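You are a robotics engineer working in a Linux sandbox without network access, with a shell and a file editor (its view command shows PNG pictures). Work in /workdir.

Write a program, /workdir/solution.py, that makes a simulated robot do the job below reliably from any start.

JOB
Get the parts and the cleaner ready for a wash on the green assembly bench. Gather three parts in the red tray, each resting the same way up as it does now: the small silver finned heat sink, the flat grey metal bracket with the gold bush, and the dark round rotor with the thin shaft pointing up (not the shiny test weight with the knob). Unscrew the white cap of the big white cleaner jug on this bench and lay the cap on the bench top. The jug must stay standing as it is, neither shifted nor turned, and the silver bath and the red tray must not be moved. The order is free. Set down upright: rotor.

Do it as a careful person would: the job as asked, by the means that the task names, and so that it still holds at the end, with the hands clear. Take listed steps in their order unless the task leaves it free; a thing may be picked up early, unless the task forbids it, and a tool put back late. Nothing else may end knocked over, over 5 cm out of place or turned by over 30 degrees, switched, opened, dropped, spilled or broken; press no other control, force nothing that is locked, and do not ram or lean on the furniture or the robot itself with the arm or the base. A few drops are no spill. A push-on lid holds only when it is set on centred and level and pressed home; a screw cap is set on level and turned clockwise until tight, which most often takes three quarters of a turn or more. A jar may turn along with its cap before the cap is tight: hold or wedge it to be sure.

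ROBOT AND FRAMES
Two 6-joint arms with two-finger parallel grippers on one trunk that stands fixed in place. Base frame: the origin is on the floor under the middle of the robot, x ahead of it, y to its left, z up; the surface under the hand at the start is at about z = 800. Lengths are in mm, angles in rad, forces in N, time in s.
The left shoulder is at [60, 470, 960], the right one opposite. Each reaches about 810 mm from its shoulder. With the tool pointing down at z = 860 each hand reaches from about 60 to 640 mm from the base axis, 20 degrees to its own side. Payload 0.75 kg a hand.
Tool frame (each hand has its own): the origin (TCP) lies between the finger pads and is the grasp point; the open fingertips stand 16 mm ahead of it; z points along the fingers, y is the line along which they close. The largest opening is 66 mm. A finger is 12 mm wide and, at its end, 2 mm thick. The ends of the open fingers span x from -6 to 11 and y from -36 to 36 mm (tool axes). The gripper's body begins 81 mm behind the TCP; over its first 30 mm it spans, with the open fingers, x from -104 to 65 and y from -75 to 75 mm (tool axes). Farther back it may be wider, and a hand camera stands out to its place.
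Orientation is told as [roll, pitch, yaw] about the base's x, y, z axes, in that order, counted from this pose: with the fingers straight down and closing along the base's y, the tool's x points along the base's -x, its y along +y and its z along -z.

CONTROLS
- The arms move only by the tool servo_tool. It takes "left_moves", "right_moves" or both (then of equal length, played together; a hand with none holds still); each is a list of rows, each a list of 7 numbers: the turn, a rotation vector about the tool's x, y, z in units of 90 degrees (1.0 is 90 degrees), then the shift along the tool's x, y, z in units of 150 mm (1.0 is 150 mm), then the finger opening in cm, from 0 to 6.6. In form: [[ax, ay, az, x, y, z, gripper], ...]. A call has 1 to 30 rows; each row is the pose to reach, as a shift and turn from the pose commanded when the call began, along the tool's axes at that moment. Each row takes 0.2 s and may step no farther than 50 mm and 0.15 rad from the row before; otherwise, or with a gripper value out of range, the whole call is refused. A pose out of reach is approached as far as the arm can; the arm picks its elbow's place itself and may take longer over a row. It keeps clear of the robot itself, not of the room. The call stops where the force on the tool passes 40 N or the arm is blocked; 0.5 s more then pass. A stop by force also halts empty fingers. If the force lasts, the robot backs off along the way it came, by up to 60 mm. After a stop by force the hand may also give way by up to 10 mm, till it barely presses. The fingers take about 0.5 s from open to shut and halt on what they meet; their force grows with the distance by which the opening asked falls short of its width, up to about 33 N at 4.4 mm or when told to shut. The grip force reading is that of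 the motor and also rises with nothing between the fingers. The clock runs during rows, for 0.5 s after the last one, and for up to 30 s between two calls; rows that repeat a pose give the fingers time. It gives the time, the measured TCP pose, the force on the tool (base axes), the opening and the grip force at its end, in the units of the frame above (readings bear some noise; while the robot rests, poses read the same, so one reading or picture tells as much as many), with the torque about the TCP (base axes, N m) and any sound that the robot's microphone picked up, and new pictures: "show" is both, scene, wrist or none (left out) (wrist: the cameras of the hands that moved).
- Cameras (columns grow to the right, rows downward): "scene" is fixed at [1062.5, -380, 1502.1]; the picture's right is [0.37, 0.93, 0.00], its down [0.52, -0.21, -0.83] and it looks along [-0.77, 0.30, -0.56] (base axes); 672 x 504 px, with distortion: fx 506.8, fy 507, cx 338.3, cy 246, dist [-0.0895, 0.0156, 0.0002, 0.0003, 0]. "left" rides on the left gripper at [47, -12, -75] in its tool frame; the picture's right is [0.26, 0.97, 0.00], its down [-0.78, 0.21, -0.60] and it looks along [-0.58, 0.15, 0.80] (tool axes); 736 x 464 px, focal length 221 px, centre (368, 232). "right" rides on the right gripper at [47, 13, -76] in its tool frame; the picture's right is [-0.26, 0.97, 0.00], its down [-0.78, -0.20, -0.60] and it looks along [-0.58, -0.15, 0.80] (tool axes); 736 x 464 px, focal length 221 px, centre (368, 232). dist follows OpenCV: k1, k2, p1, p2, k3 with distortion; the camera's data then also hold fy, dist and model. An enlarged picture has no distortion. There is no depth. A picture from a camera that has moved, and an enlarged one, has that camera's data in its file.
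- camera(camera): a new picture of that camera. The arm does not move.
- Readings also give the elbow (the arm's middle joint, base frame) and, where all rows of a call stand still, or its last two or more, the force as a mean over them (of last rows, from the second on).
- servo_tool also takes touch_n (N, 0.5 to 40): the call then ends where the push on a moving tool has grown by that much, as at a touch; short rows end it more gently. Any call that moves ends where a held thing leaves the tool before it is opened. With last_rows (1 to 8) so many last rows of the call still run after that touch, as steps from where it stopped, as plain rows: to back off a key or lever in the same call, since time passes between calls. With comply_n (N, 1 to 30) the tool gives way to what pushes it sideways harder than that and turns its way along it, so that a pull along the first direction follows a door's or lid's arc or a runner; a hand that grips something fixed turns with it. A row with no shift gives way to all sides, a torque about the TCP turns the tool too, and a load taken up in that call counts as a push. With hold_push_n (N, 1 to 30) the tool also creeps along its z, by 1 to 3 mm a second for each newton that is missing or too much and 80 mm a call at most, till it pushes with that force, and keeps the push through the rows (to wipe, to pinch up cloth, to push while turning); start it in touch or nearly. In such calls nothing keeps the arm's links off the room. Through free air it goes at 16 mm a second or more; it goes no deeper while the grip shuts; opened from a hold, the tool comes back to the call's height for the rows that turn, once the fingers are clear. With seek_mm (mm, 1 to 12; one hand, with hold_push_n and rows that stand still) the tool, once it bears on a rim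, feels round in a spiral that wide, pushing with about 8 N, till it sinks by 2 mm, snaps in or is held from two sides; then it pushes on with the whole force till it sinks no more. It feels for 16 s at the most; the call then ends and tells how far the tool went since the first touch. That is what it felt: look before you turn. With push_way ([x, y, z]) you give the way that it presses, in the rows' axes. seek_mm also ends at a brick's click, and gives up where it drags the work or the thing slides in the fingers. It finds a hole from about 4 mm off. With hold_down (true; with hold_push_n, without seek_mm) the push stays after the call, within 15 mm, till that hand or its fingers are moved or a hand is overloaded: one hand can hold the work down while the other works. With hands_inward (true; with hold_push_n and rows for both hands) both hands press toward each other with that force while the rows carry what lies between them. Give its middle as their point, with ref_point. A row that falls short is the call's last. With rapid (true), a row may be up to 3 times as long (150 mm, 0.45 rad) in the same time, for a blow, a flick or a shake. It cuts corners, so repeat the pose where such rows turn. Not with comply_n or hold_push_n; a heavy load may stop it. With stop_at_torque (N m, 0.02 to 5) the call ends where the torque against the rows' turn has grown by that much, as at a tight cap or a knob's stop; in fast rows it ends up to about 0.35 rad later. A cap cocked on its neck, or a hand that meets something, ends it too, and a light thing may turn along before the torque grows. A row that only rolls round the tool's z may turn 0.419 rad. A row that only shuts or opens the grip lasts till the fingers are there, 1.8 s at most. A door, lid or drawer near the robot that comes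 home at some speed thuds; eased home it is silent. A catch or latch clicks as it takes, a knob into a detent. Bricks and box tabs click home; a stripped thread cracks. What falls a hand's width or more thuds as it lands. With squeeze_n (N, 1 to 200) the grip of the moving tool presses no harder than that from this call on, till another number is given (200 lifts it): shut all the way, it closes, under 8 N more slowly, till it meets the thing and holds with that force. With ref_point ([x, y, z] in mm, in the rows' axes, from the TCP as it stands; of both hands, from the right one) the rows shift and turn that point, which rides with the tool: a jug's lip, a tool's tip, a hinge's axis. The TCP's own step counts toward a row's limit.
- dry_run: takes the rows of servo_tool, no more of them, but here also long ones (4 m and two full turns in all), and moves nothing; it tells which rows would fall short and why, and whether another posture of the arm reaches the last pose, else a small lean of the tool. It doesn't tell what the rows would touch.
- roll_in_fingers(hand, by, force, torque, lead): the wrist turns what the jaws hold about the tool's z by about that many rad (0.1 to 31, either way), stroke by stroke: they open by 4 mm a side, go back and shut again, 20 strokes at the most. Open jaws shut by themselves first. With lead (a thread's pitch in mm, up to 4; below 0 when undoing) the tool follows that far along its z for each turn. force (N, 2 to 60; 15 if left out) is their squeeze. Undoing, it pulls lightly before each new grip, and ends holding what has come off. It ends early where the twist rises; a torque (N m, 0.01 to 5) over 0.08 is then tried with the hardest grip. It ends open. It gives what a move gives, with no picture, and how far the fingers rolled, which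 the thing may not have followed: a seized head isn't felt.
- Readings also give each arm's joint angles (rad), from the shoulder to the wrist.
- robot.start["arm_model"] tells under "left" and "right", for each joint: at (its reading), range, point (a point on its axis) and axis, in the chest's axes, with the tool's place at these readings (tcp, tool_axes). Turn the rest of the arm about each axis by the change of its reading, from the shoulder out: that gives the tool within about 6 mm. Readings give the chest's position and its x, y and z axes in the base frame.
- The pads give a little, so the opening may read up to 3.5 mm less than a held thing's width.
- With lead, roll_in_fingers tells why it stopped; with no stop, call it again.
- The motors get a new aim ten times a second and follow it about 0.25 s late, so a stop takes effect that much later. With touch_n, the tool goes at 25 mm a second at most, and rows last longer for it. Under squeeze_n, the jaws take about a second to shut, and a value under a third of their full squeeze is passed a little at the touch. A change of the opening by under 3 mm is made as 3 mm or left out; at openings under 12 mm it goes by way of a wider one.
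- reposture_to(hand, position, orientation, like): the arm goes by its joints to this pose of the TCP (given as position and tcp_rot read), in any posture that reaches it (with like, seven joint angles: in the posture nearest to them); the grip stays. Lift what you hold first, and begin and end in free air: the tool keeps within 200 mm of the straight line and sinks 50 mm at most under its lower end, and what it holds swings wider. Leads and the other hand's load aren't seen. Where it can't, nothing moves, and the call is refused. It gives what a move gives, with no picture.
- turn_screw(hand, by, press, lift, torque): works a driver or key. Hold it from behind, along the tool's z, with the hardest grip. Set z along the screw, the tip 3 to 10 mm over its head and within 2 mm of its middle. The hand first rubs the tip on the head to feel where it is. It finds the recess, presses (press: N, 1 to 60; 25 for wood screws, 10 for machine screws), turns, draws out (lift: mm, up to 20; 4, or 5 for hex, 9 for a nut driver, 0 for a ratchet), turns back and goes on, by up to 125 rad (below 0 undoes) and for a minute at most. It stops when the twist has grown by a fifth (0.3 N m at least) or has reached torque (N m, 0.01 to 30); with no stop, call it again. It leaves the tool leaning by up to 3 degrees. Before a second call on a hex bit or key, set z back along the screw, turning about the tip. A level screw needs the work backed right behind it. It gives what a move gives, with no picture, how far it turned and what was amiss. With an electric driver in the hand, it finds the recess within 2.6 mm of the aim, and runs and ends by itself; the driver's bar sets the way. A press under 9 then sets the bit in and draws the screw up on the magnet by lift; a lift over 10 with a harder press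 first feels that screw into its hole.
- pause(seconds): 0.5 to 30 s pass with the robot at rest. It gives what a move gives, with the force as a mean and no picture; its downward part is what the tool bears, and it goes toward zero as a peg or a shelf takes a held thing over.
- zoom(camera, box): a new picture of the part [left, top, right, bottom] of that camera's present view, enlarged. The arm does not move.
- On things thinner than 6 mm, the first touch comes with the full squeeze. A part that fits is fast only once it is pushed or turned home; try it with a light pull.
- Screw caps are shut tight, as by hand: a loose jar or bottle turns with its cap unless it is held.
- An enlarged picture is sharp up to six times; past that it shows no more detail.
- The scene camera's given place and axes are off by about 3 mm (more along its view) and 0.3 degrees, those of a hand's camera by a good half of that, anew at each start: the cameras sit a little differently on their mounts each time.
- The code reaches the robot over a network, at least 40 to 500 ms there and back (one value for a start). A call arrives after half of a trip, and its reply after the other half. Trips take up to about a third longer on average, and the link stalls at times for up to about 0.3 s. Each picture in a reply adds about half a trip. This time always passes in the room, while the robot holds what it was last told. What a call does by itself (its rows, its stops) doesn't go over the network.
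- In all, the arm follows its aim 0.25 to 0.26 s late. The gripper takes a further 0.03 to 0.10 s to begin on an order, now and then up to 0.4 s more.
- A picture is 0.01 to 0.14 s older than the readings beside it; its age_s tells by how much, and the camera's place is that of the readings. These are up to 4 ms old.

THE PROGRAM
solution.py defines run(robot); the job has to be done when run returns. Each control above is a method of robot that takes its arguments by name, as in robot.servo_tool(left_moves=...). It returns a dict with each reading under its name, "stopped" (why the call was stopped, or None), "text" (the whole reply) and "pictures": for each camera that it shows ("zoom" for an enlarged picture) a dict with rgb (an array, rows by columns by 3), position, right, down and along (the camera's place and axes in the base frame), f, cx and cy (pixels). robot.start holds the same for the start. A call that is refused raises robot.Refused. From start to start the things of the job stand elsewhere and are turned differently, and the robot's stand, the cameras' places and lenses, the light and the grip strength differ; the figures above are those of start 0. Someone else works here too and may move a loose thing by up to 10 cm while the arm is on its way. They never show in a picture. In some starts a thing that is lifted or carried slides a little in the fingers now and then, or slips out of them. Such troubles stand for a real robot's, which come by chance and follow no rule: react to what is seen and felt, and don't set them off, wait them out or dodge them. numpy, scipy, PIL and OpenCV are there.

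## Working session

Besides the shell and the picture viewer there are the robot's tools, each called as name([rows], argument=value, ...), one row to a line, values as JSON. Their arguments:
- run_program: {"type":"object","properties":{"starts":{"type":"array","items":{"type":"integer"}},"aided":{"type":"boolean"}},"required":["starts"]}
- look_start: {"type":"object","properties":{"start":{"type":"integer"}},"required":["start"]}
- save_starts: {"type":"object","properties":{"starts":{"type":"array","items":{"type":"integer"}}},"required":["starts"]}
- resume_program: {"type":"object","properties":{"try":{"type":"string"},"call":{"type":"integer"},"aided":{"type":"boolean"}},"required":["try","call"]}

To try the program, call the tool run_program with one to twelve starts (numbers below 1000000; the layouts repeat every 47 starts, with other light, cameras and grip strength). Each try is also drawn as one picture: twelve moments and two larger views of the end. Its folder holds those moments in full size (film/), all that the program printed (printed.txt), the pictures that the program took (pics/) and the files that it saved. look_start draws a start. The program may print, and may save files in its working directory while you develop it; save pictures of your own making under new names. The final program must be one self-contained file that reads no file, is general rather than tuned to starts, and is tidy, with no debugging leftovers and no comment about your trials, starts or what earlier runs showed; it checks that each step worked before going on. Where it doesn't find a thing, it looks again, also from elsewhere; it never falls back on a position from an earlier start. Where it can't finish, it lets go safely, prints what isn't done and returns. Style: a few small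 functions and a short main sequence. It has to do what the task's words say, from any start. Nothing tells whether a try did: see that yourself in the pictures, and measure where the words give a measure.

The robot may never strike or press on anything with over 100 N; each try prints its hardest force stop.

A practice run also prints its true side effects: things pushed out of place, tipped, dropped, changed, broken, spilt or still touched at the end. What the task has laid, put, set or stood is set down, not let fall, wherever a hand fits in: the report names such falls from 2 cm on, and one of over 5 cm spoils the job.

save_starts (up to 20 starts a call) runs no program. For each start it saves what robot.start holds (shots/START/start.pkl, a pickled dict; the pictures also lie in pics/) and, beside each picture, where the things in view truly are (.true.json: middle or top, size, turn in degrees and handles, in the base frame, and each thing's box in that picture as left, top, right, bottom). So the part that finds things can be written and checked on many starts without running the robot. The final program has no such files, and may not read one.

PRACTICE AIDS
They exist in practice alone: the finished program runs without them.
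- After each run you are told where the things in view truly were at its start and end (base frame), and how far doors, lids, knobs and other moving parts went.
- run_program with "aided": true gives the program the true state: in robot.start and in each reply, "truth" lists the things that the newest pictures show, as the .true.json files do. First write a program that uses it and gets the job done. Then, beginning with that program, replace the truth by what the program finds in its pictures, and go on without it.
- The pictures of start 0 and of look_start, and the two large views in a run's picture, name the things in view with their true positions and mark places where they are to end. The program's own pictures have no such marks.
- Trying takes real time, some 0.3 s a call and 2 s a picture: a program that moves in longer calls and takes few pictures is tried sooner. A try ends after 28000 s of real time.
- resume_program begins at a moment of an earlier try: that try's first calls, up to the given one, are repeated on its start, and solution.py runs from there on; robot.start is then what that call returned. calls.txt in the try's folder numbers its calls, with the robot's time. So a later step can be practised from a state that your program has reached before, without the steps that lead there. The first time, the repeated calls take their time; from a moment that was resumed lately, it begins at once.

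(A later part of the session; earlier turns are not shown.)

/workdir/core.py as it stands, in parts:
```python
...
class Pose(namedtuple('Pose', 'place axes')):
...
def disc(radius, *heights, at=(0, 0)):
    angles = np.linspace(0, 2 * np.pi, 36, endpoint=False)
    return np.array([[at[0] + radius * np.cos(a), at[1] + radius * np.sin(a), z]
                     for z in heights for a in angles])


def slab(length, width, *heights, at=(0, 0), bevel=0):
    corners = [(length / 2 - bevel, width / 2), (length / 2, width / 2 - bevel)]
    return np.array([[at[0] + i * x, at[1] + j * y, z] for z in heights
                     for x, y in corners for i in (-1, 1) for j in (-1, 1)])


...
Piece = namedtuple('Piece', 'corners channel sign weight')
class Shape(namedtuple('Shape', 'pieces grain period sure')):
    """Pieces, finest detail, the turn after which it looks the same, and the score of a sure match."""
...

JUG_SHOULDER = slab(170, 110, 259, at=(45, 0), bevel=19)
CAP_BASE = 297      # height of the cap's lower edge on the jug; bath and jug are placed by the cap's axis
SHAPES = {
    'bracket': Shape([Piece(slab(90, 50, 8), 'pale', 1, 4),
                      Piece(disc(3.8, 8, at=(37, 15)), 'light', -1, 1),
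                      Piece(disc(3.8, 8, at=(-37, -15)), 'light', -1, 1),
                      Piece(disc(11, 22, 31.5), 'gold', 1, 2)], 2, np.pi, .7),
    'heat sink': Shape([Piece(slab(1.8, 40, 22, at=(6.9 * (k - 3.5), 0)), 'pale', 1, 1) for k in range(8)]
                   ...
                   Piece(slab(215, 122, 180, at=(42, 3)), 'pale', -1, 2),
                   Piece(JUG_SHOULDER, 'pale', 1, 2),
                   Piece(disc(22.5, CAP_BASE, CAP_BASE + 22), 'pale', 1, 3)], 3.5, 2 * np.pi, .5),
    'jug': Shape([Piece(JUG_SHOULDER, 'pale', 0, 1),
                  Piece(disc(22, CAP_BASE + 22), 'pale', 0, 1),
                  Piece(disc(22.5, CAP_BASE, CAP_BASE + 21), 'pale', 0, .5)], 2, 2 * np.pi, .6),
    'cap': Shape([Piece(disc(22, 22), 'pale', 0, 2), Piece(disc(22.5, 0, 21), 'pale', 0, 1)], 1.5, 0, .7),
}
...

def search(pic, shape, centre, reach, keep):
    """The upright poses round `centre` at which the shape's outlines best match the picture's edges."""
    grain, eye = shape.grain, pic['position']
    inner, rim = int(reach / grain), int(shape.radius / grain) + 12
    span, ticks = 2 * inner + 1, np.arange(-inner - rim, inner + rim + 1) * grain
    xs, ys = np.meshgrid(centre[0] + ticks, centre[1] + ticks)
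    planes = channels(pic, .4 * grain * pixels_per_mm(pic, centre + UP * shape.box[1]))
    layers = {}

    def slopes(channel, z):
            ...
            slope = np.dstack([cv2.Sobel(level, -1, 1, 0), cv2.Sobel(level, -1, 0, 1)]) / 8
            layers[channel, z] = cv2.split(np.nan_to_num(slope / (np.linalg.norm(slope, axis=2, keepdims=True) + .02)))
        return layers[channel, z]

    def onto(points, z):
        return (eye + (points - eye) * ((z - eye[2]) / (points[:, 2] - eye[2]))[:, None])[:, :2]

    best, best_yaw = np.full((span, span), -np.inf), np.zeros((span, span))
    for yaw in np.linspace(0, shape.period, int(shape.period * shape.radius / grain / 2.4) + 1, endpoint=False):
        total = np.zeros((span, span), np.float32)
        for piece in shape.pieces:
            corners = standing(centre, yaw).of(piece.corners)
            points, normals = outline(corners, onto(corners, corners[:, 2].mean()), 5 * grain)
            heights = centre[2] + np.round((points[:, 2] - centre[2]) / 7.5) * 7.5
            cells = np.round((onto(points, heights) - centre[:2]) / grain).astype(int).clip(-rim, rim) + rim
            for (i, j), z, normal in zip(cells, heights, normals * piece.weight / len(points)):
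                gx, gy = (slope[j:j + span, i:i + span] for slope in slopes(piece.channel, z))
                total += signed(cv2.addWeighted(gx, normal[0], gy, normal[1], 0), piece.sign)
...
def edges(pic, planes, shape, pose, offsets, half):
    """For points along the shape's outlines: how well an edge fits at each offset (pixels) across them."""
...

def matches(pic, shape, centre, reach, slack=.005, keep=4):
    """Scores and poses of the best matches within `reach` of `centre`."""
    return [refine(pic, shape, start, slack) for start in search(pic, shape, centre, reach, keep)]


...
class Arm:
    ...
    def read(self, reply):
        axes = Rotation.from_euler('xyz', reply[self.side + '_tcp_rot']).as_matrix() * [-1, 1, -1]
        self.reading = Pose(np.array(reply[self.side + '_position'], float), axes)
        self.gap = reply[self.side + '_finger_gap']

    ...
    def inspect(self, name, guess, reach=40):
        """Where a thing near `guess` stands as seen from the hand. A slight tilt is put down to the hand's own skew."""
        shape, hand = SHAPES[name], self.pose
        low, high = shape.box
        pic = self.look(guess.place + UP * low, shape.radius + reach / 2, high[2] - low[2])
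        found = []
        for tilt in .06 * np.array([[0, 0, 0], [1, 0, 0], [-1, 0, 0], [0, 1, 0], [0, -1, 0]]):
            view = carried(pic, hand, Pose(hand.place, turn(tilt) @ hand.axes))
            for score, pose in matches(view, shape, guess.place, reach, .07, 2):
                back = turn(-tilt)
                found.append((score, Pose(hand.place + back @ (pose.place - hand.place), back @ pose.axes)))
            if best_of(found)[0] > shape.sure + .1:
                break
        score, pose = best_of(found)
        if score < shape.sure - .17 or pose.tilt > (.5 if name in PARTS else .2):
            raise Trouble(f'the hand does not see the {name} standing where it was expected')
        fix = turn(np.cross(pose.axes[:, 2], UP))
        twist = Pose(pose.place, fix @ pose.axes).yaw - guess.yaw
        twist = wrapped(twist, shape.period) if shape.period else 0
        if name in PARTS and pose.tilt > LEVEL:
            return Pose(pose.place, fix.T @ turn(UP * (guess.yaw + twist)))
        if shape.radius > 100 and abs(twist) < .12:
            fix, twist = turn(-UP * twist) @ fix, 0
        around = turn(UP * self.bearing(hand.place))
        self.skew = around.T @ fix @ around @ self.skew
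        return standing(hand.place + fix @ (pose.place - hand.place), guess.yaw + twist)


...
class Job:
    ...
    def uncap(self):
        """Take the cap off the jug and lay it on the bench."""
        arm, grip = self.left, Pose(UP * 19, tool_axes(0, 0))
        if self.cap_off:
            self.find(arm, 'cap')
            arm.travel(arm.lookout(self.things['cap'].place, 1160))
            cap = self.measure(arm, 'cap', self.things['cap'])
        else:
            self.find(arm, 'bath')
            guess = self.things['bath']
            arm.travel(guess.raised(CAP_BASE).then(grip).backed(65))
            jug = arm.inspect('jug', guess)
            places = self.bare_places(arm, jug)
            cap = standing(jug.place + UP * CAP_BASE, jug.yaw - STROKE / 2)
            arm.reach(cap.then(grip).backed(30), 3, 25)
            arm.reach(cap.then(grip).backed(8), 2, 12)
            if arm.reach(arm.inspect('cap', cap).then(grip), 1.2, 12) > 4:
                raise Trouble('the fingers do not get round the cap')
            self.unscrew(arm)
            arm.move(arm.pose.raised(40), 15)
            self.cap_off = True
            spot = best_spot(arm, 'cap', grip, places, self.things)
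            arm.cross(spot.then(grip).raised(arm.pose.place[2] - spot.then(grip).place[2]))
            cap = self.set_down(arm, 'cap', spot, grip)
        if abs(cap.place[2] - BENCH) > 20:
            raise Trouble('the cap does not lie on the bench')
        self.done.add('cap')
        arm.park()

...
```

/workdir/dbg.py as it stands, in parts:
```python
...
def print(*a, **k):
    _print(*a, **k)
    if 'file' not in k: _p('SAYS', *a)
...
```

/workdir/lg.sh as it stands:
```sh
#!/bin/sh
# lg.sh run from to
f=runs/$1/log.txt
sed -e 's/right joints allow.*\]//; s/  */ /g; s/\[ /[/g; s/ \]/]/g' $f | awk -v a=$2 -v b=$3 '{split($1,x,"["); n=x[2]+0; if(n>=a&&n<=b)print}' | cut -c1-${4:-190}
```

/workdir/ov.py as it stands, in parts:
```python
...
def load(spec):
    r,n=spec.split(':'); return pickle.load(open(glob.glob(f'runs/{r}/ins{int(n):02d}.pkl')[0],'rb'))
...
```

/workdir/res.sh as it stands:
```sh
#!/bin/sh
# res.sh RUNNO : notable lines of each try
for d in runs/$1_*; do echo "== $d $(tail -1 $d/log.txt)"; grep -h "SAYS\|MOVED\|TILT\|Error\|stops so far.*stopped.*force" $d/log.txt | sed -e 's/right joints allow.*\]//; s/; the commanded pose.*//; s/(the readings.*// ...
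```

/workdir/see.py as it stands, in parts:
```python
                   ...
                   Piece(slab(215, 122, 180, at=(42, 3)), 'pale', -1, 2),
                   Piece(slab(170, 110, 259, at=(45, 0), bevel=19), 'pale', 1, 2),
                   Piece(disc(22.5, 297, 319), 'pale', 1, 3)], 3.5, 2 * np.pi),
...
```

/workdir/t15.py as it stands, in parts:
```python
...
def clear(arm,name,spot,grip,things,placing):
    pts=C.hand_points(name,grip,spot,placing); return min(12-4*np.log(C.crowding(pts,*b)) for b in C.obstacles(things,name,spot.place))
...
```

```bash
cd /workdir; ./res.sh 024
```

```text
== runs/024_start0 [150 209s] END
== runs/024_start10 [187 248s] END
[108 152s] SAYS gather: stopped in row 5 (right hand): the held thing left the tool
== runs/024_start11 [156 209s] END
== runs/024_start12 [152 210s] END
== runs/024_start13 [204 326s] END
[17 27s] MOVED cleaner jug [399, 195, 997] 0 [399, 182, 1001] 0
[17 27s] MOVED ultrasonic bath [395, 199, 890] 0 [395, 193, 894] 0
[18 29s] MOVED cleaner jug [399, 182, 1001] 0 [395, 190, 998] 0
[18 29s] MOVED ultrasonic bath [395, 193, 894] 0 [395, 197, 891] 0
[18 31s] SAYS uncap: the fingers missed the cap
[19 31s] MOVED cleaner jug [395, 190, 998] 0 [395, 187, 999] 0
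[19 31s] MOVED ultrasonic bath [395, 197, 891] 0 [395, 195, 892] 0
[20 32s] MOVED cleaner jug [395, 187, 999] 0 [395, 195, 997] 0
[20 32s] MOVED ultrasonic bath [395, 195, 892] 0 [395, 199, 890] 0
[124 203s] SAYS gather: stopped in row 5 (right hand): the held thing left the tool
== runs/024_start14 [185 232s] END
[131 167s] SAYS gather: the fingers do not get round the rotor
== runs/024_start15 [178 216s] END
== runs/024_start4 [152 280s] END
== runs/024_start6 [151 191s] END
== runs/024_start8 [179 289s] END
[12 18s] MOVED cleaner jug [349, 154, 997] 0 [349, 156, 997] 0
[13 20s] MOVED cleaner jug [349, 156, 997] 0 [349, 154, 997] 0
```

```bash
cd /workdir; ./lg.sh 024_start13 0 34 175 | sed 's/ q \[.*\]//' | cut -c1-170; for d in runs/024_*; do grep -h "INSPECT [123] " $d/log.txt | sed -e 's/ guess \[[^]]*\] -*[0-9]*//; s/ tilt 0//; s/\.0//g; s/.*INSPECT . //; s/  */ /g' | cut -c1-130 | sed "s/^/${d#*start} /"; done
```

```text
[2 0s] FIND bath [0.69, 0.66] [358.4 196.1 800.] 0 true [354.0, 195.0, 1108.0] 0.0 tilt 0
[3 6s] move l [358.4 196.1 1181.] err [0.1 -1.3 0.] [0.5 -0.6 0.1] F [-16. 15. -18.] g 66.0 
[4 7s] move l [358.4 196.1 1181.] err [-0.6 -0.2 0.] [0.7 -0.3 0.1] F [15. -15. 15.] g 66.0 
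[5 7s] INSPECT 1 jug [0.62, 0.66, 0.64, 0.65, 0.54] [359.5 199.4 799.7] -89 guess [358.4 196.1 800.] 0 true [354.0, 195.0, 1108.0] 0.0 tilt 0 skew [3.3 2.5 -0.]
[7 15s] move l [359.5 199.4 1145.7] err [0.5 0.3 -0.8] [0.2 -0. 0.2] F [12. -12. 10.] g 66.0 
[8 16s] move l [359.5 199.4 1123.7] err [-0.5 1.2 -0.8] [0.3 0.3 0.2] F [15. -14. 12.] g 66.0 
[9 16s] INSPECT 2 cap [0.76, 0.76, 0.84] [354.1 190.5 1093.] -132 guess [359.5 199.4 1096.7] -132 true [354.0, 195.0, 1108.0] 0.0 tilt 0 skew [-1.1 0.9 -0.1]
[10 18s] move l [354.1 190.5 1112.] err [0.9 1.4 -0.6] [-0.2 -0. 0.2] F [3. -1. 8.] g 66.0 
[11 20s] move l [354.1 190.5 1112.] err [-0.1 -0.2 -1.5] [0.1 0.2 0.2] F [-12. 13. -11.] g 66.0 
[12 21s] move l [354.1 190.5 1112.] err [-1.4 0.3 2.9] [-0.1 -0.5 -0.5] F [10. -8. 3.] g 66.0 
[13 22s] move l [354.1 190.5 1112.] err [0.4 0.6 0.6] [-0.2 0. 0.2] F [-13. 11. -10.] g 66.0 
[14 24s] grip 0 -> 43.2 [354.2 191.2 1112.6] F [-12. 12. -2.]
[15 26s] roll 1.5 43.2 [357.7 191.3 1113.5] F [-5. 6. 1.] Tz -0.12
[16 27s] grip 58 -> 58.1 [356.4 190.3 1113.5] F [-1. 2. -0.]
[17 27s] MOVED cleaner jug [399.0, 195.0, 997.0] 0.0 [399.0, 182.0, 1001.0] 0.0
[17 27s] MOVED ultrasonic bath [395.0, 199.0, 890.0] 0.0 [395.0, 193.0, 894.0] 0.0
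[17 29s] roll -1.5 57.0 [362.5 201.8 1116.9] F [-2. 12. 3.] Tz 0.31
[18 29s] MOVED cleaner jug [399.0, 182.0, 1001.0] 0.0 [395.0, 190.0, 998.0] 0.0
[18 29s] MOVED ultrasonic bath [395.0, 193.0, 894.0] 0.0 [395.0, 197.0, 891.0] 0.0
[18 31s] grip 0 -> 29.9 [365.9 203.7 1114.6] F [-4. 21. -3.]
[18 31s] SAYS uncap: the fingers missed the cap
[19 31s] MOVED cleaner jug [395.0, 190.0, 998.0] 0.0 [395.0, 187.0, 999.0] 0.0
[19 31s] MOVED ultrasonic bath [395.0, 197.0, 891.0] 0.0 [395.0, 195.0, 892.0] 0.0
[19 32s] grip 44 -> 42.3 [361.3 201.7 1115.6] F [-2. 10. 5.]
[20 32s] MOVED cleaner jug [395.0, 187.0, 999.0] 0.0 [395.0, 195.0, 997.0] 0.0
[20 32s] MOVED ultrasonic bath [395.0, 195.0, 892.0] 0.0 [395.0, 199.0, 890.0] 0.0
[20 34s] move l [361.3 201.7 1170.6] err [-4.3 -5.7 0.] [0.3 -0.3 -1.1] F [-14. 15. -16.] g 43.9 
[21 35s] grip 66 -> 66.0 [357. 195.9 1170.7] F [-3. 4. -2.]
[22 40s] move l [300.3 470.3 1158.5] err [-1.2 0.1 1.4] [-0.4 -0.9 -0.3] F [10. -1. 10.] g 66.0 
[23 41s] move l [300.3 470.3 1158.5] err [-0.6 -1.4 -0.1] [-0.4 -0.5 0.2] F [-9. 1. -12.] g 66.0 
[25 41s] FIND bath [0.68, 0.6] [355.8 195.4 800.] 0 true [350.0, 195.0, 1109.0] 68.0 tilt 0
[26 46s] move l [355.8 195.4 1181.] err [-1. -0.6 -0.8] [0.3 0.4 -0.] F [-14. 15. -18.] g 66.0 
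[27 48s] move l [355.8 195.4 1181.] err [-0.7 -0.2 -0.3] [0.3 0.2 -0.2] F [12. -10. 13.] g 66.0 
[28 48s] INSPECT 3 jug [0.65, 0.65, 0.64, 0.65, 0.55] [353. 193.6 798.6] 0 guess [355.8 195.4 800.] 0 true [350.0, 195.0, 1109.0] 68.0 tilt 0 skew [-2.8 1.4 -2.2]
[30 52s] move l [353. 193.6 1144.6] err [0.9 -1.8 -3.2] [0.5 0.2 -0.1] F [14. -13. 11.] g 66.0 
[31 53s] move l [353. 193.6 1144.6] err [0.6 -1. -1.7] [0.4 -0.1 -0.1] F [13. -14. 11.] g 66.0 
[32 55s] move l [353. 193.6 1122.6] err [-1.1 -0.5 -0.6] [0.2 0.2 -0.2] F [15. -15. 11.] g 66.0 
[33 55s] INSPECT 4 cap [0.69, 0.69, 0.69, 0.69, 0.69] [355. 192.3 1095.3] -43 guess [353. 193.6 1095.6] -43 true [350.0, 195.0, 1109.0] 68.0 tilt 0 skew [-2. 1.2 -2.2]
[34 57s] move l [355. 192.3 1114.3] err [0.7 -1.1 -1.9] [0.2 0. 0.] F [1. -2. 7.] g 66.0 
0 jug [0.77] [302.2 173.6 802.2] 0 true [304, 167, 1108] 0 skew [ 1.8 -0. -0.7]
0 cap [0.76, 0.76, 0.76, 0.76, 0.76] [ 303.9 171.3 1098.4] -43 true [304, 167, 1108] 0 skew [ 2.4 0.9 -0.7]
0 cap [0.91] [301.7 402.7 802.5] -15 true [306, 402, 811] 176 skew [ 0.8 3.1 -0.7]
10 jug [0.61, 0.59, 0.6, 0.7, 0.54] [403.3 261.3 800.8] -0 true [404, 266, 1108] 0 skew [-0.4 2.5 -0.4]
10 cap [0.68, 0.68, 0.68, 0.68, 0.68] [ 404.2 261.1 1097.4] -43 true [404, 266, 1108] 0 skew [ 1. 0.4 -0.4]
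10 cap [0.94] [404. 503.8 800.5] -0 true [403, 503, 811] -165 skew [ 0.6 1.6 -0.4]
11 jug [0.79] [354.1 268.6 798.2] -0 true [354, 266, 1108] 0 skew [-1.5 -0.8 -0.8]
11 cap [0.67, 0.67, 0.67, 0.67, 0.67] [ 356.2 268.7 1094.6] -43 true [354, 266, 1108] 0 skew [-1.2 0.1 -0.8]
11 cap [0.93] [363.9 504.1 799.1] -0 true [366, 502, 811] -166 skew [-1. 0.3 -0.8]
12 jug [0.8] [352. 216.7 799.1] -0 true [354, 216, 1108] 0 skew [-2.1 0.9 -3.8]
12 cap [0.69, 0.69, 0.68, 0.69, 0.69] [ 354.7 218. 1095.5] -43 true [354, 216, 1108] 0 skew [-2.1 2.5 -3.7]
12 cap [0.93] [354. 448.4 801.9] -0 true [362, 447, 811] -164 skew [-3.7 5.4 -3.7]
13 jug [0.62, 0.66, 0.64, 0.65, 0.54] [359.5 199.4 799.7] -89 true [354, 195, 1108] 0 skew [ 3.3 2.5 -0. ]
13 cap [0.76, 0.76, 0.84] [ 354.1 190.5 1093. ] -132 true [354, 195, 1108] 0 skew [-1.1 0.9 -0.1]
13 jug [0.65, 0.65, 0.64, 0.65, 0.55] [353. 193.6 798.6] 0 true [350, 195, 1109] 68 skew [-2.8 1.4 -2.2]
14 jug [0.71] [357.1 206.4 799.4] 0 true [354, 205, 1108] 0 skew [-1.1 -0.5 -4.3]
14 cap [0.69, 0.69, 0.69, 0.69, 0.69] [ 357.9 205.5 1094.9] -43 true [354, 205, 1108] 0 skew [-0.9 0.6 -4.2]
14 cap [0.92] [354.8 437. 800.4] -0 true [357, 437, 811] -167 skew [-1.5 1.9 -4.2]
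15 jug [0.69, 0.58, 0.6, 0.54, 0.6] [351.8 294.1 803.2] 0 true [354, 292, 1108] 0 skew [-0.2 -0.9 -0.7]
15 cap [0.66, 0.66, 0.66, 0.66, 0.67] [ 352.6 295. 1100.8] -43 true [354, 292, 1108] 0 skew [ 2.3 -3.6 -0.7]
15 cap [0.94] [348.9 533.6 803.7] 15 true [350, 535, 811] -141 skew [ 0.7 -1.1 -0.7]
4 jug [0.6, 0.61, 0.61, 0.61, 0.53] [451.5 304.2 804.8] 0 true [454, 305, 1108] 0 skew [-2.4 -1.9 2. ]
4 cap [0.54, 0.56, 0.55, 0.53, 0.71] [ 456.1 305.3 1093.3] -43 true [454, 305, 1108] 0 skew [-0.4 -0.8 2. ]
4 cap [0.93] [453.8 546. 797.2] 15 true [453, 547, 811] -149 skew [-0.5 -0.3 2. ]
6 jug [0.76] [302.9 154.5 800.1] -0 true [304, 152, 1108] 0 skew [1.9 0.5 0.2]
6 cap [0.74, 0.74, 0.74, 0.74, 0.74] [ 302.8 151.7 1096.1] -43 true [304, 152, 1108] 0 skew [2.6 1.8 0.2]
6 cap [0.93] [298.1 399.5 800.8] -15 true [301, 402, 811] 177 skew [0.6 3.8 0.1]
8 jug [0.75] [299.7 154.5 803.4] -1 true [304, 154, 1108] 0 skew [ 1.6 0.4 -2.7]
8 cap [0.73, 0.74, 0.74, 0.74, 0.73] [ 300.1 155.5 1099.8] -44 true [304, 154, 1108] 0 skew [ 1.4 1.1 -2.7]
8 cap [0.93] [301.8 392. 805.6] -15 true [311, 395, 811] 172 skew [-0.5 4.7 -2.7]
```

```bash
cd /workdir; python ov.py v/a.png 3 520 024_start13:1 024_start4:1 024_start10:1 024_start12:1 024_start4:2 024_start15:2
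```

```text
(no output)
```

View /workdir/v/a.png

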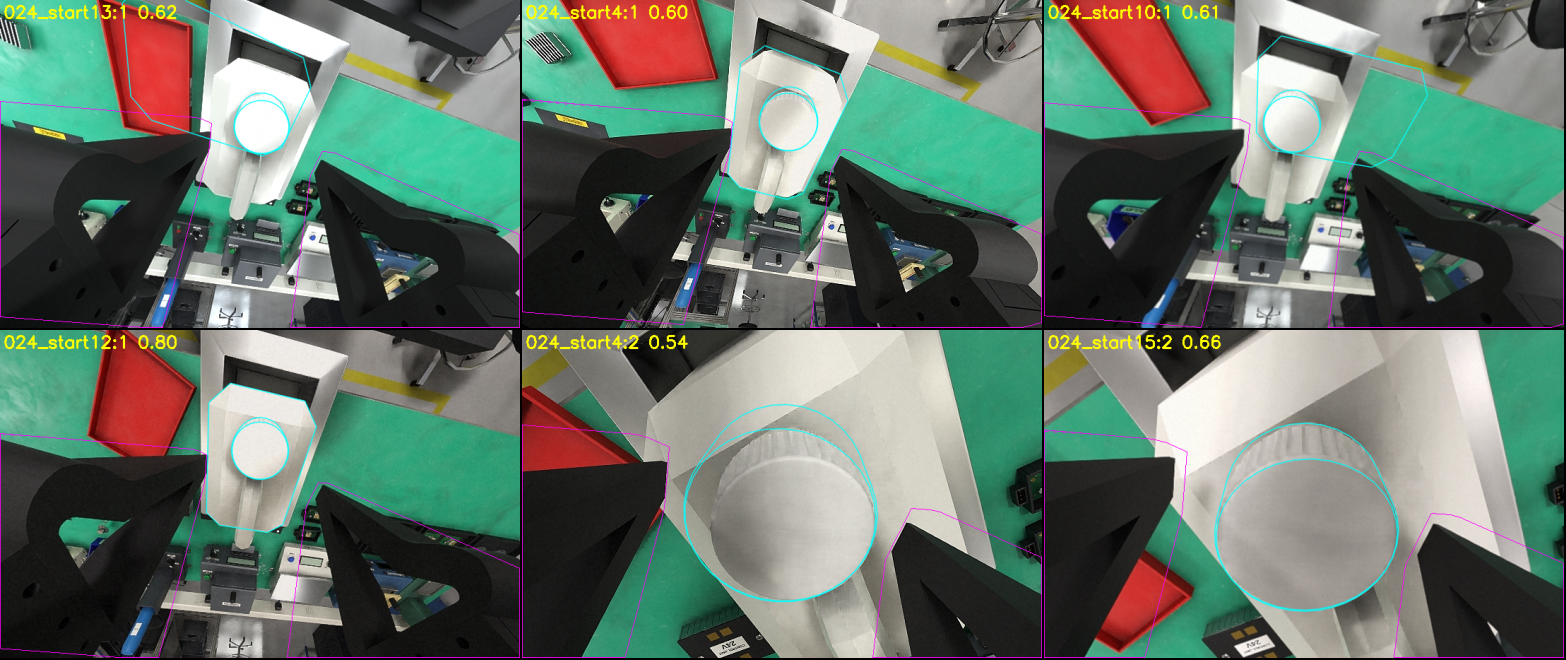

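```bash
cd /workdir; python - <<'E'
s=open('core.py').read()
s=s.replace('''def search(pic, shape, centre, reach, keep):
    """The upright poses round `centre` at which the shape's outlines best match the picture's edges."""''','''def search(pic, shape, centre, reach, keep, near_yaw):
    """The upright poses round `centre` at which the shape's outlines best match the picture's edges."""''')
s=s.replace('''    for yaw in np.linspace(0, shape.period, int(shape.period * shape.radius / grain / 2.4) + 1, endpoint=False):
''','''    yaws = np.arange(0, shape.period + .001, 2.4 * grain / shape.radius)
    if shape.period and near_yaw is not None:
        yaws = near_yaw + np.arange(-4, 5) * yaws[1]
    for yaw in yaws:
''')
s=s.replace("def matches(pic, shape, centre, reach, slack=.005, keep=4):","def matches(pic, shape, centre, reach, slack=.005, keep=4, near_yaw=None):")
s=s.replace("search(pic, shape, centre, reach, keep)]","search(pic, shape, centre, reach, keep, near_yaw)]")
s=s.replace("matches(view, shape, guess.place, reach, .07, 2)","matches(view, shape, guess.place, reach, .07, 2, guess.yaw)")
open('core.py','w').write(s)
E
cat > rein.py <<'E'
import glob,pickle,numpy as np,core as C
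from scipy.spatial.transform import Rotation as R
class Stub(C.Arm):
    def __init__(s,d):
        s.d=d; s.shoulder=np.array([60,470 if d['side']=='left' else -470,960.]); s.skew=np.eye(3); s.reading=C.Pose(d['tcp'],np.eye(3))
    def look(s,*a): return s.d['pic']
scores=[]
_m=C.matches
def m(*a,**k):
    r=_m(*a,**k); scores.append(max(x[0] for x in r)); return r
C.matches=m
def rerun(f,guess=None):
    d=pickle.load(open(f,'rb')); a=Stub(d); scores.clear()
    try: p=a.inspect(d['name'],guess or C.Pose(*d['guess']))
    except C.Trouble: p=None
    return d,p,np.degrees(R.from_matrix(a.skew).as_rotvec()),list(scores)
E
cat > t16.py <<'E'
from rein import *
from multiprocessing import Pool
from core import Shape,Piece,disc,slab,JUG_SHOULDER,CAP_BASE
capp=[Piece(disc(22, CAP_BASE + 22), 'pale', 0, 1),Piece(disc(22.5, CAP_BASE, CAP_BASE + 21), 'pale', 0, .5)]
rim=lambda a,b:[Piece(slab(270, 176, 180, at=(42, 3)), 'pale', 1, a),Piece(slab(215, 122, 180, at=(42, 3)), 'pale', -1, b)]
V={'old':C.SHAPES['jug'],
 'sh2':Shape([Piece(JUG_SHOULDER,'pale',0,2)]+capp,2,2*np.pi,.6),
 'rim':Shape([Piece(JUG_SHOULDER,'pale',0,1)]+capp+rim(1,1),2,2*np.pi,.6),
 'rim+':Shape([Piece(JUG_SHOULDER,'pale',1,1.5)]+capp+rim(1,1),2,2*np.pi,.6),
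 'bath':C.SHAPES['bath']}
def one(a):
    run,v=a; C.SHAPES['jug']=V[v]._replace(sure=.5 if v!='old' else .6)
    d,p,sk,sc=rerun(run+'/ins01.pkl'); ref=pickle.load(open(run+'/ins02.pkl','rb'))['seen'][0]
    return [np.nan]*8 if p is None else [*(p.place+[0,0,297]-ref),np.degrees(p.yaw),*sk,max(sc)]
if __name__=='__main__':
    runs=sorted(glob.glob('runs/024_*')+glob.glob('runs/022_*')+['runs/021_start%d'%k for k in (1,3,7,16)])
    np.set_printoptions(precision=2,suppress=True,linewidth=160)
    with Pool(2) as P:
        for v in V:
            r=np.array(P.map(one,[(x,v) for x in runs]))
            print(v,'fail',np.isnan(r[:,0]).sum(),'mean',np.nanmean(r,0),'\n     sd',np.nanstd(r,0),'max',np.nanmax(abs(r[:,:4]),0),'min score',np.nanmin(r[:,7]).round(2))
E
OMP_NUM_THREADS=1 python t16.py
```

```text
old fail 0 mean [-1.67 -0.12  1.36 -0.07 -0.77  0.28 -0.76  0.68] 
     sd [1.79 1.88 2.24 0.26 2.23 0.88 1.66 0.07] max [7.46 4.56 7.14 0.54] min score 0.56
sh2 fail 0 mean [-2.36 -1.24  3.05 -0.07 -1.5  -0.33 -0.63  0.67] 
     sd [1.87 2.55 2.78 0.26 2.25 1.27 1.93 0.06] max [6.35 6.17 8.92 0.54] min score 0.6
rim fail 0 mean [-0.67  0.58  0.51 -0.07 -0.09  0.16 -0.42  0.63] 
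     sd [1.27 1.42 0.8  0.26 2.11 0.95 1.78 0.04] max [3.26 3.23 2.08 0.54] min score 0.53
rim+ fail 0 mean [-0.77  0.58  0.63 -0.07 -0.13  0.18 -0.44  0.59] 
     sd [1.24 1.41 0.87 0.26 2.08 0.95 1.76 0.03] max [3.19 3.22 2.75 0.54] min score 0.49
bath fail 0 mean [-0.03  0.7  -0.8  -0.07  0.01 -0.01 -0.5   0.59] 
     sd [1.32 1.44 0.93 0.26 2.1  0.93 1.76 0.03] max [3.98 3.4  2.98 0.54] min score 0.5
```

```bash
cd /workdir; python - <<'E'
s=open('core.py').read()
a=s.index("    'jug': Shape("); b=s.index("    'cap': Shape(")
s=s[:a]+s[b:]
s=s.replace("JUG_SHOULDER = slab(170, 110, 259, at=(45, 0), bevel=19)\n","").replace("Piece(JUG_SHOULDER, 'pale', 1, 2)","Piece(slab(170, 110, 259, at=(45, 0), bevel=19), 'pale', 1, 2)")
s=s.replace("jug = arm.inspect('jug', guess)","jug = arm.inspect('bath', guess)")
open('core.py','w').write(s)
E
cat > t17.py <<'E'
from rein import *
from multiprocessing import Pool
def one(a):
    run,k=a; d=pickle.load(open(run+'/ins02.pkl','rb')); ref=d['seen'][0]
    off=np.random.default_rng(k+len(run)).uniform(-5,5,3)
    d,p,sk,sc=rerun(run+'/ins02.pkl',C.Pose(ref+off,d['guess'][1]))
    return [np.nan]*7 if p is None else [*(p.place-ref),*sk[:2],max(sc),sc[0]]
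if __name__=='__main__':
    runs=sorted(glob.glob('runs/024_*')+glob.glob('runs/022_*')+['runs/021_start%d'%k for k in (1,3,7,16)])
    np.set_printoptions(precision=2,suppress=True,linewidth=160)
    with Pool(2) as P:
        r=np.array(P.map(one,[(x,k) for x in runs for k in range(5)]))
        print('fail',np.isnan(r[:,0]).sum(),'sd',np.nanstd(r,0),'max',np.nanmax(abs(r[:,:5]),0),'min score',np.nanmin(r[:,5]).round(2), (r[:,6]<r[:,5]-.03).mean())
E
OMP_NUM_THREADS=1 python t17.py; ./lg.sh 024_start14 124 131 175 | sed 's/ q \[.*\]//' | cut -c1-170;  for s in 10 13; do grep -B5 -A0 "held thing" runs/024_start$s/log.txt | grep "PLAN\|move\|CARRY" | sed 's/ q \[.*//;s/  */ /g' | cut -c1-120;  done
```

```text
fail 0 sd [0.07 0.11 0.19 1.55 1.36 0.04 0.04] max [0.67 0.65 1.12 4.34 2.79] min score 0.66 0.0
[124 160s] move r [605.4 -174.7 895.4] err [-0.8 0.3 -1.1] [-0. 0.2 -0.2] F [1. -1. 5.] g 65.9 
[125 160s] INSPECT 11 rotor [0.8, 0.8, 0.8, 0.8, 0.8] [605.3 -173.9 800.6] 0 guess [608.3 -171.8 800.] 0 true [607.0, -170.0, 825.0] -162.0 tilt 0 skew [0.3 1.1 -1.4]
[125 160s] PLAN rotor angle 45 lean 0.33 spot [408.1 -18.3 800.4] 30 clear 61 17
[126 162s] move r [598.2 -180.9 851.7] err [1.2 0.9 -1.6] [-0.2 0.4 0.] F [18. 9. -1.] g 65.9 
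[127 162s] INSPECT 12 rotor [0.84, 0.84, 0.84, 0.84, 0.84] [606. -173.4 799.6] 0 guess [605.3 -173.9 800.6] 0 true [607.0, -170.0, 825.0] -162.0 tilt 0 skew [0.4 0.9 -1.4
[128 164s] move r [605.9 -173.6 827.4] err [2.9 -2.2 -1.4] [-0.4 -0.3 0.4] F [-19. -11. 3.] g 65.9 
[129 166s] move r [605.9 -173.6 827.4] err [0.1 -0.4 -3.8] [-0.1 0.2 -0.] F [20. 9. -3.] g 65.9 
[130 166s] move r [605.9 -173.6 827.4] err [-2.4 -0.6 -4.8] [-0.3 0.8 0.1] F [17. 8. -5.] g 65.9 
[131 167s] move r [605.9 -173.6 827.4] err [-2.3 0.1 -5.2] [-0.2 0.4 0.2] F [26. 12. -4.] g 65.9 
[131 167s] SAYS gather: the fingers do not get round the rotor
[105 147s] move r [ 496.8 -368.9 828.3] err [ 0.3 0.3 -0.1] [-0.1 0.1 -0.1] F [ 4. -0. 5.] g 44.0
[106 148s] CARRY 54
[107 150s] move r [ 496.5 -368.6 882.3] err [-1.7 0.4 -2.6] [-0.1 0.6 0.2] F [ -0. -1. -11.] g 34.0
[108 152s] move r [397.9 -59.5 882.3] err [ 64.2 -207.2 -2.8] [ -0.5 0.4 -48.5] F [-0. 1. -0.] g 0.0
[120 197s] move r [ 400.8 -308.8 828.4] err [-0.1 0.4 0.4] [-0. 0. 0.2] F [1. 1. 7.] g 66.0
[122 199s] move r [ 400.8 -308.8 823.4] err [-0.1 -0.4 -0.3] [ 0. 0.1 -0.3] F [-8. -3. 4.] g 60.0
[123 201s] CARRY 54
[124 203s] move r [ 401.7 -308.8 877.4] err [-2.3 -1. -2.8] [-0.4 0.7 -0.4] F [-1. -2. 2.] g 0.0
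```

```bash
cd /workdir; cat > t18.py <<'E'
import glob,re,sys,numpy as np,collections
seqs=collections.defaultdict(list)
for f in [x for p in sys.argv[1:] for x in glob.glob(f'runs/{p}_*/log.txt')]:
    cur=None; L=open(f).read().split('\n')
    for l in L:
        m=re.search(r'move (.) \[(.*?)\] err \[(.*?)\].* g ([\d.]+)',l)
        key=m and (m[1],m[2])
        if cur and key!=cur[0]:
            kind=(cur[0][0],'next:'+(' '.join(l.split()[2:4]) if 'grip' in l else 'look' if 'INSPECT' in l else 'move'),'held' if cur[2]<50 and cur[2]!=44 and cur[2]<43.5 else 'free')
            seqs[kind].append(cur[1]); cur=None
        if m:
            e=np.array(m[3].split(),float)
            if cur: cur[1].append(e)
            else: cur=[key,[e],float(m[4])]
for k,v in sorted(seqs.items()):
    if len(v)<12: continue
    fin=np.array([x[-1] for x in v]); 
    print(k,len(v),'n',np.bincount([len(x) for x in v])[1:],'first',np.percentile([np.linalg.norm(x[0]) for x in v],[50,90]).round(1),'final xy',np.percentile(np.hypot(*fin[:,:2].T),[50,90,100]).round(1),'z',np.percentile(fin[:,2],[0,10,50,90,100]).round(1))
E
python t18.py 022 024
```

```text
('l', 'next:grip 0', 'free') 17 n [8 3 4 2] first [1.2 2.3] final xy [0.6 0.9 0.9] z [-0.9 -0.7  0.1  0.8  1. ]
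('l', 'next:grip 58', 'free') 12 n [12] first [1.3 1.9] final xy [1.1 1.7 2. ] z [-0.8 -0.6  0.4  1.2  1.7]
('l', 'next:grip 66', 'free') 17 n [17] first [2.9 4.8] final xy [1.5 3.9 7.1] z [-1.5 -0.8  1.   3.   4.4]
('l', 'next:look', 'free') 50 n [30 19  0  0  1] first [1.5 2.9] final xy [1.1 2.  4.9] z [-6.3 -1.5 -0.2  0.7  2.2]
('l', 'next:move', 'free') 115 n [93 22] first [1.7 4.4] final xy [1.1 2.5 4.2] z [-2.1 -1.3  0.1  1.9  5.7]
('r', 'next:grip 0', 'free') 53 n [53] first [2. 4.] final xy [1.4 2.9 3.9] z [-3.3 -1.   0.4  2.8  4.6]
('r', 'next:grip 44', 'free') 18 n [13  3  0  2] first [1.8 3.2] final xy [0.9 1.9 2.1] z [-2.1 -1.1 -0.6  1.2  1.4]
('r', 'next:grip 48', 'held') 15 n [15] first [4.7 7.5] final xy [1.6 2.5 2.9] z [-0.5  1.9  4.5  7.3  9.5]
('r', 'next:grip 53', 'held') 13 n [13] first [2.4 3.1] final xy [1.1 1.8 2.1] z [-0.9 -0.5  1.6  3.1  6.6]
('r', 'next:grip 56', 'free') 17 n [7 7 2 1] first [2.9 5.3] final xy [1.3 1.9 4.3] z [-1.4 -1.3  0.5  2.1  2.4]
('r', 'next:grip 60', 'free') 18 n [16  2] first [1.1 2.7] final xy [0.8 1.5 2. ] z [-2.2 -1.5 -0.1  0.4  0.9]
('r', 'next:grip 66', 'free') 50 n [50] first [5.4 9.1] final xy [1.4 2.7 5.4] z [-11.1  -8.4  -1.    6.3  14. ]
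('r', 'next:look', 'free') 196 n [140  43  12   1] first [2.6 7. ] final xy [1.5 2.9 5.4] z [-7.6 -3.3 -0.5  2.6  9.3]
('r', 'next:move', 'free') 211 n [115  90   4   1   1] first [3.9 9.3] final xy [ 1.6  4.  11.2] z [-13.2  -3.3   0.5   3.7   5.9]
('r', 'next:move', 'held') 150 n [100  36   9   5] first [ 4.8 17.2] final xy [  1.3   3.1 298.8] z [-43.8  -7.1  -2.7   0.6   5.3]
```

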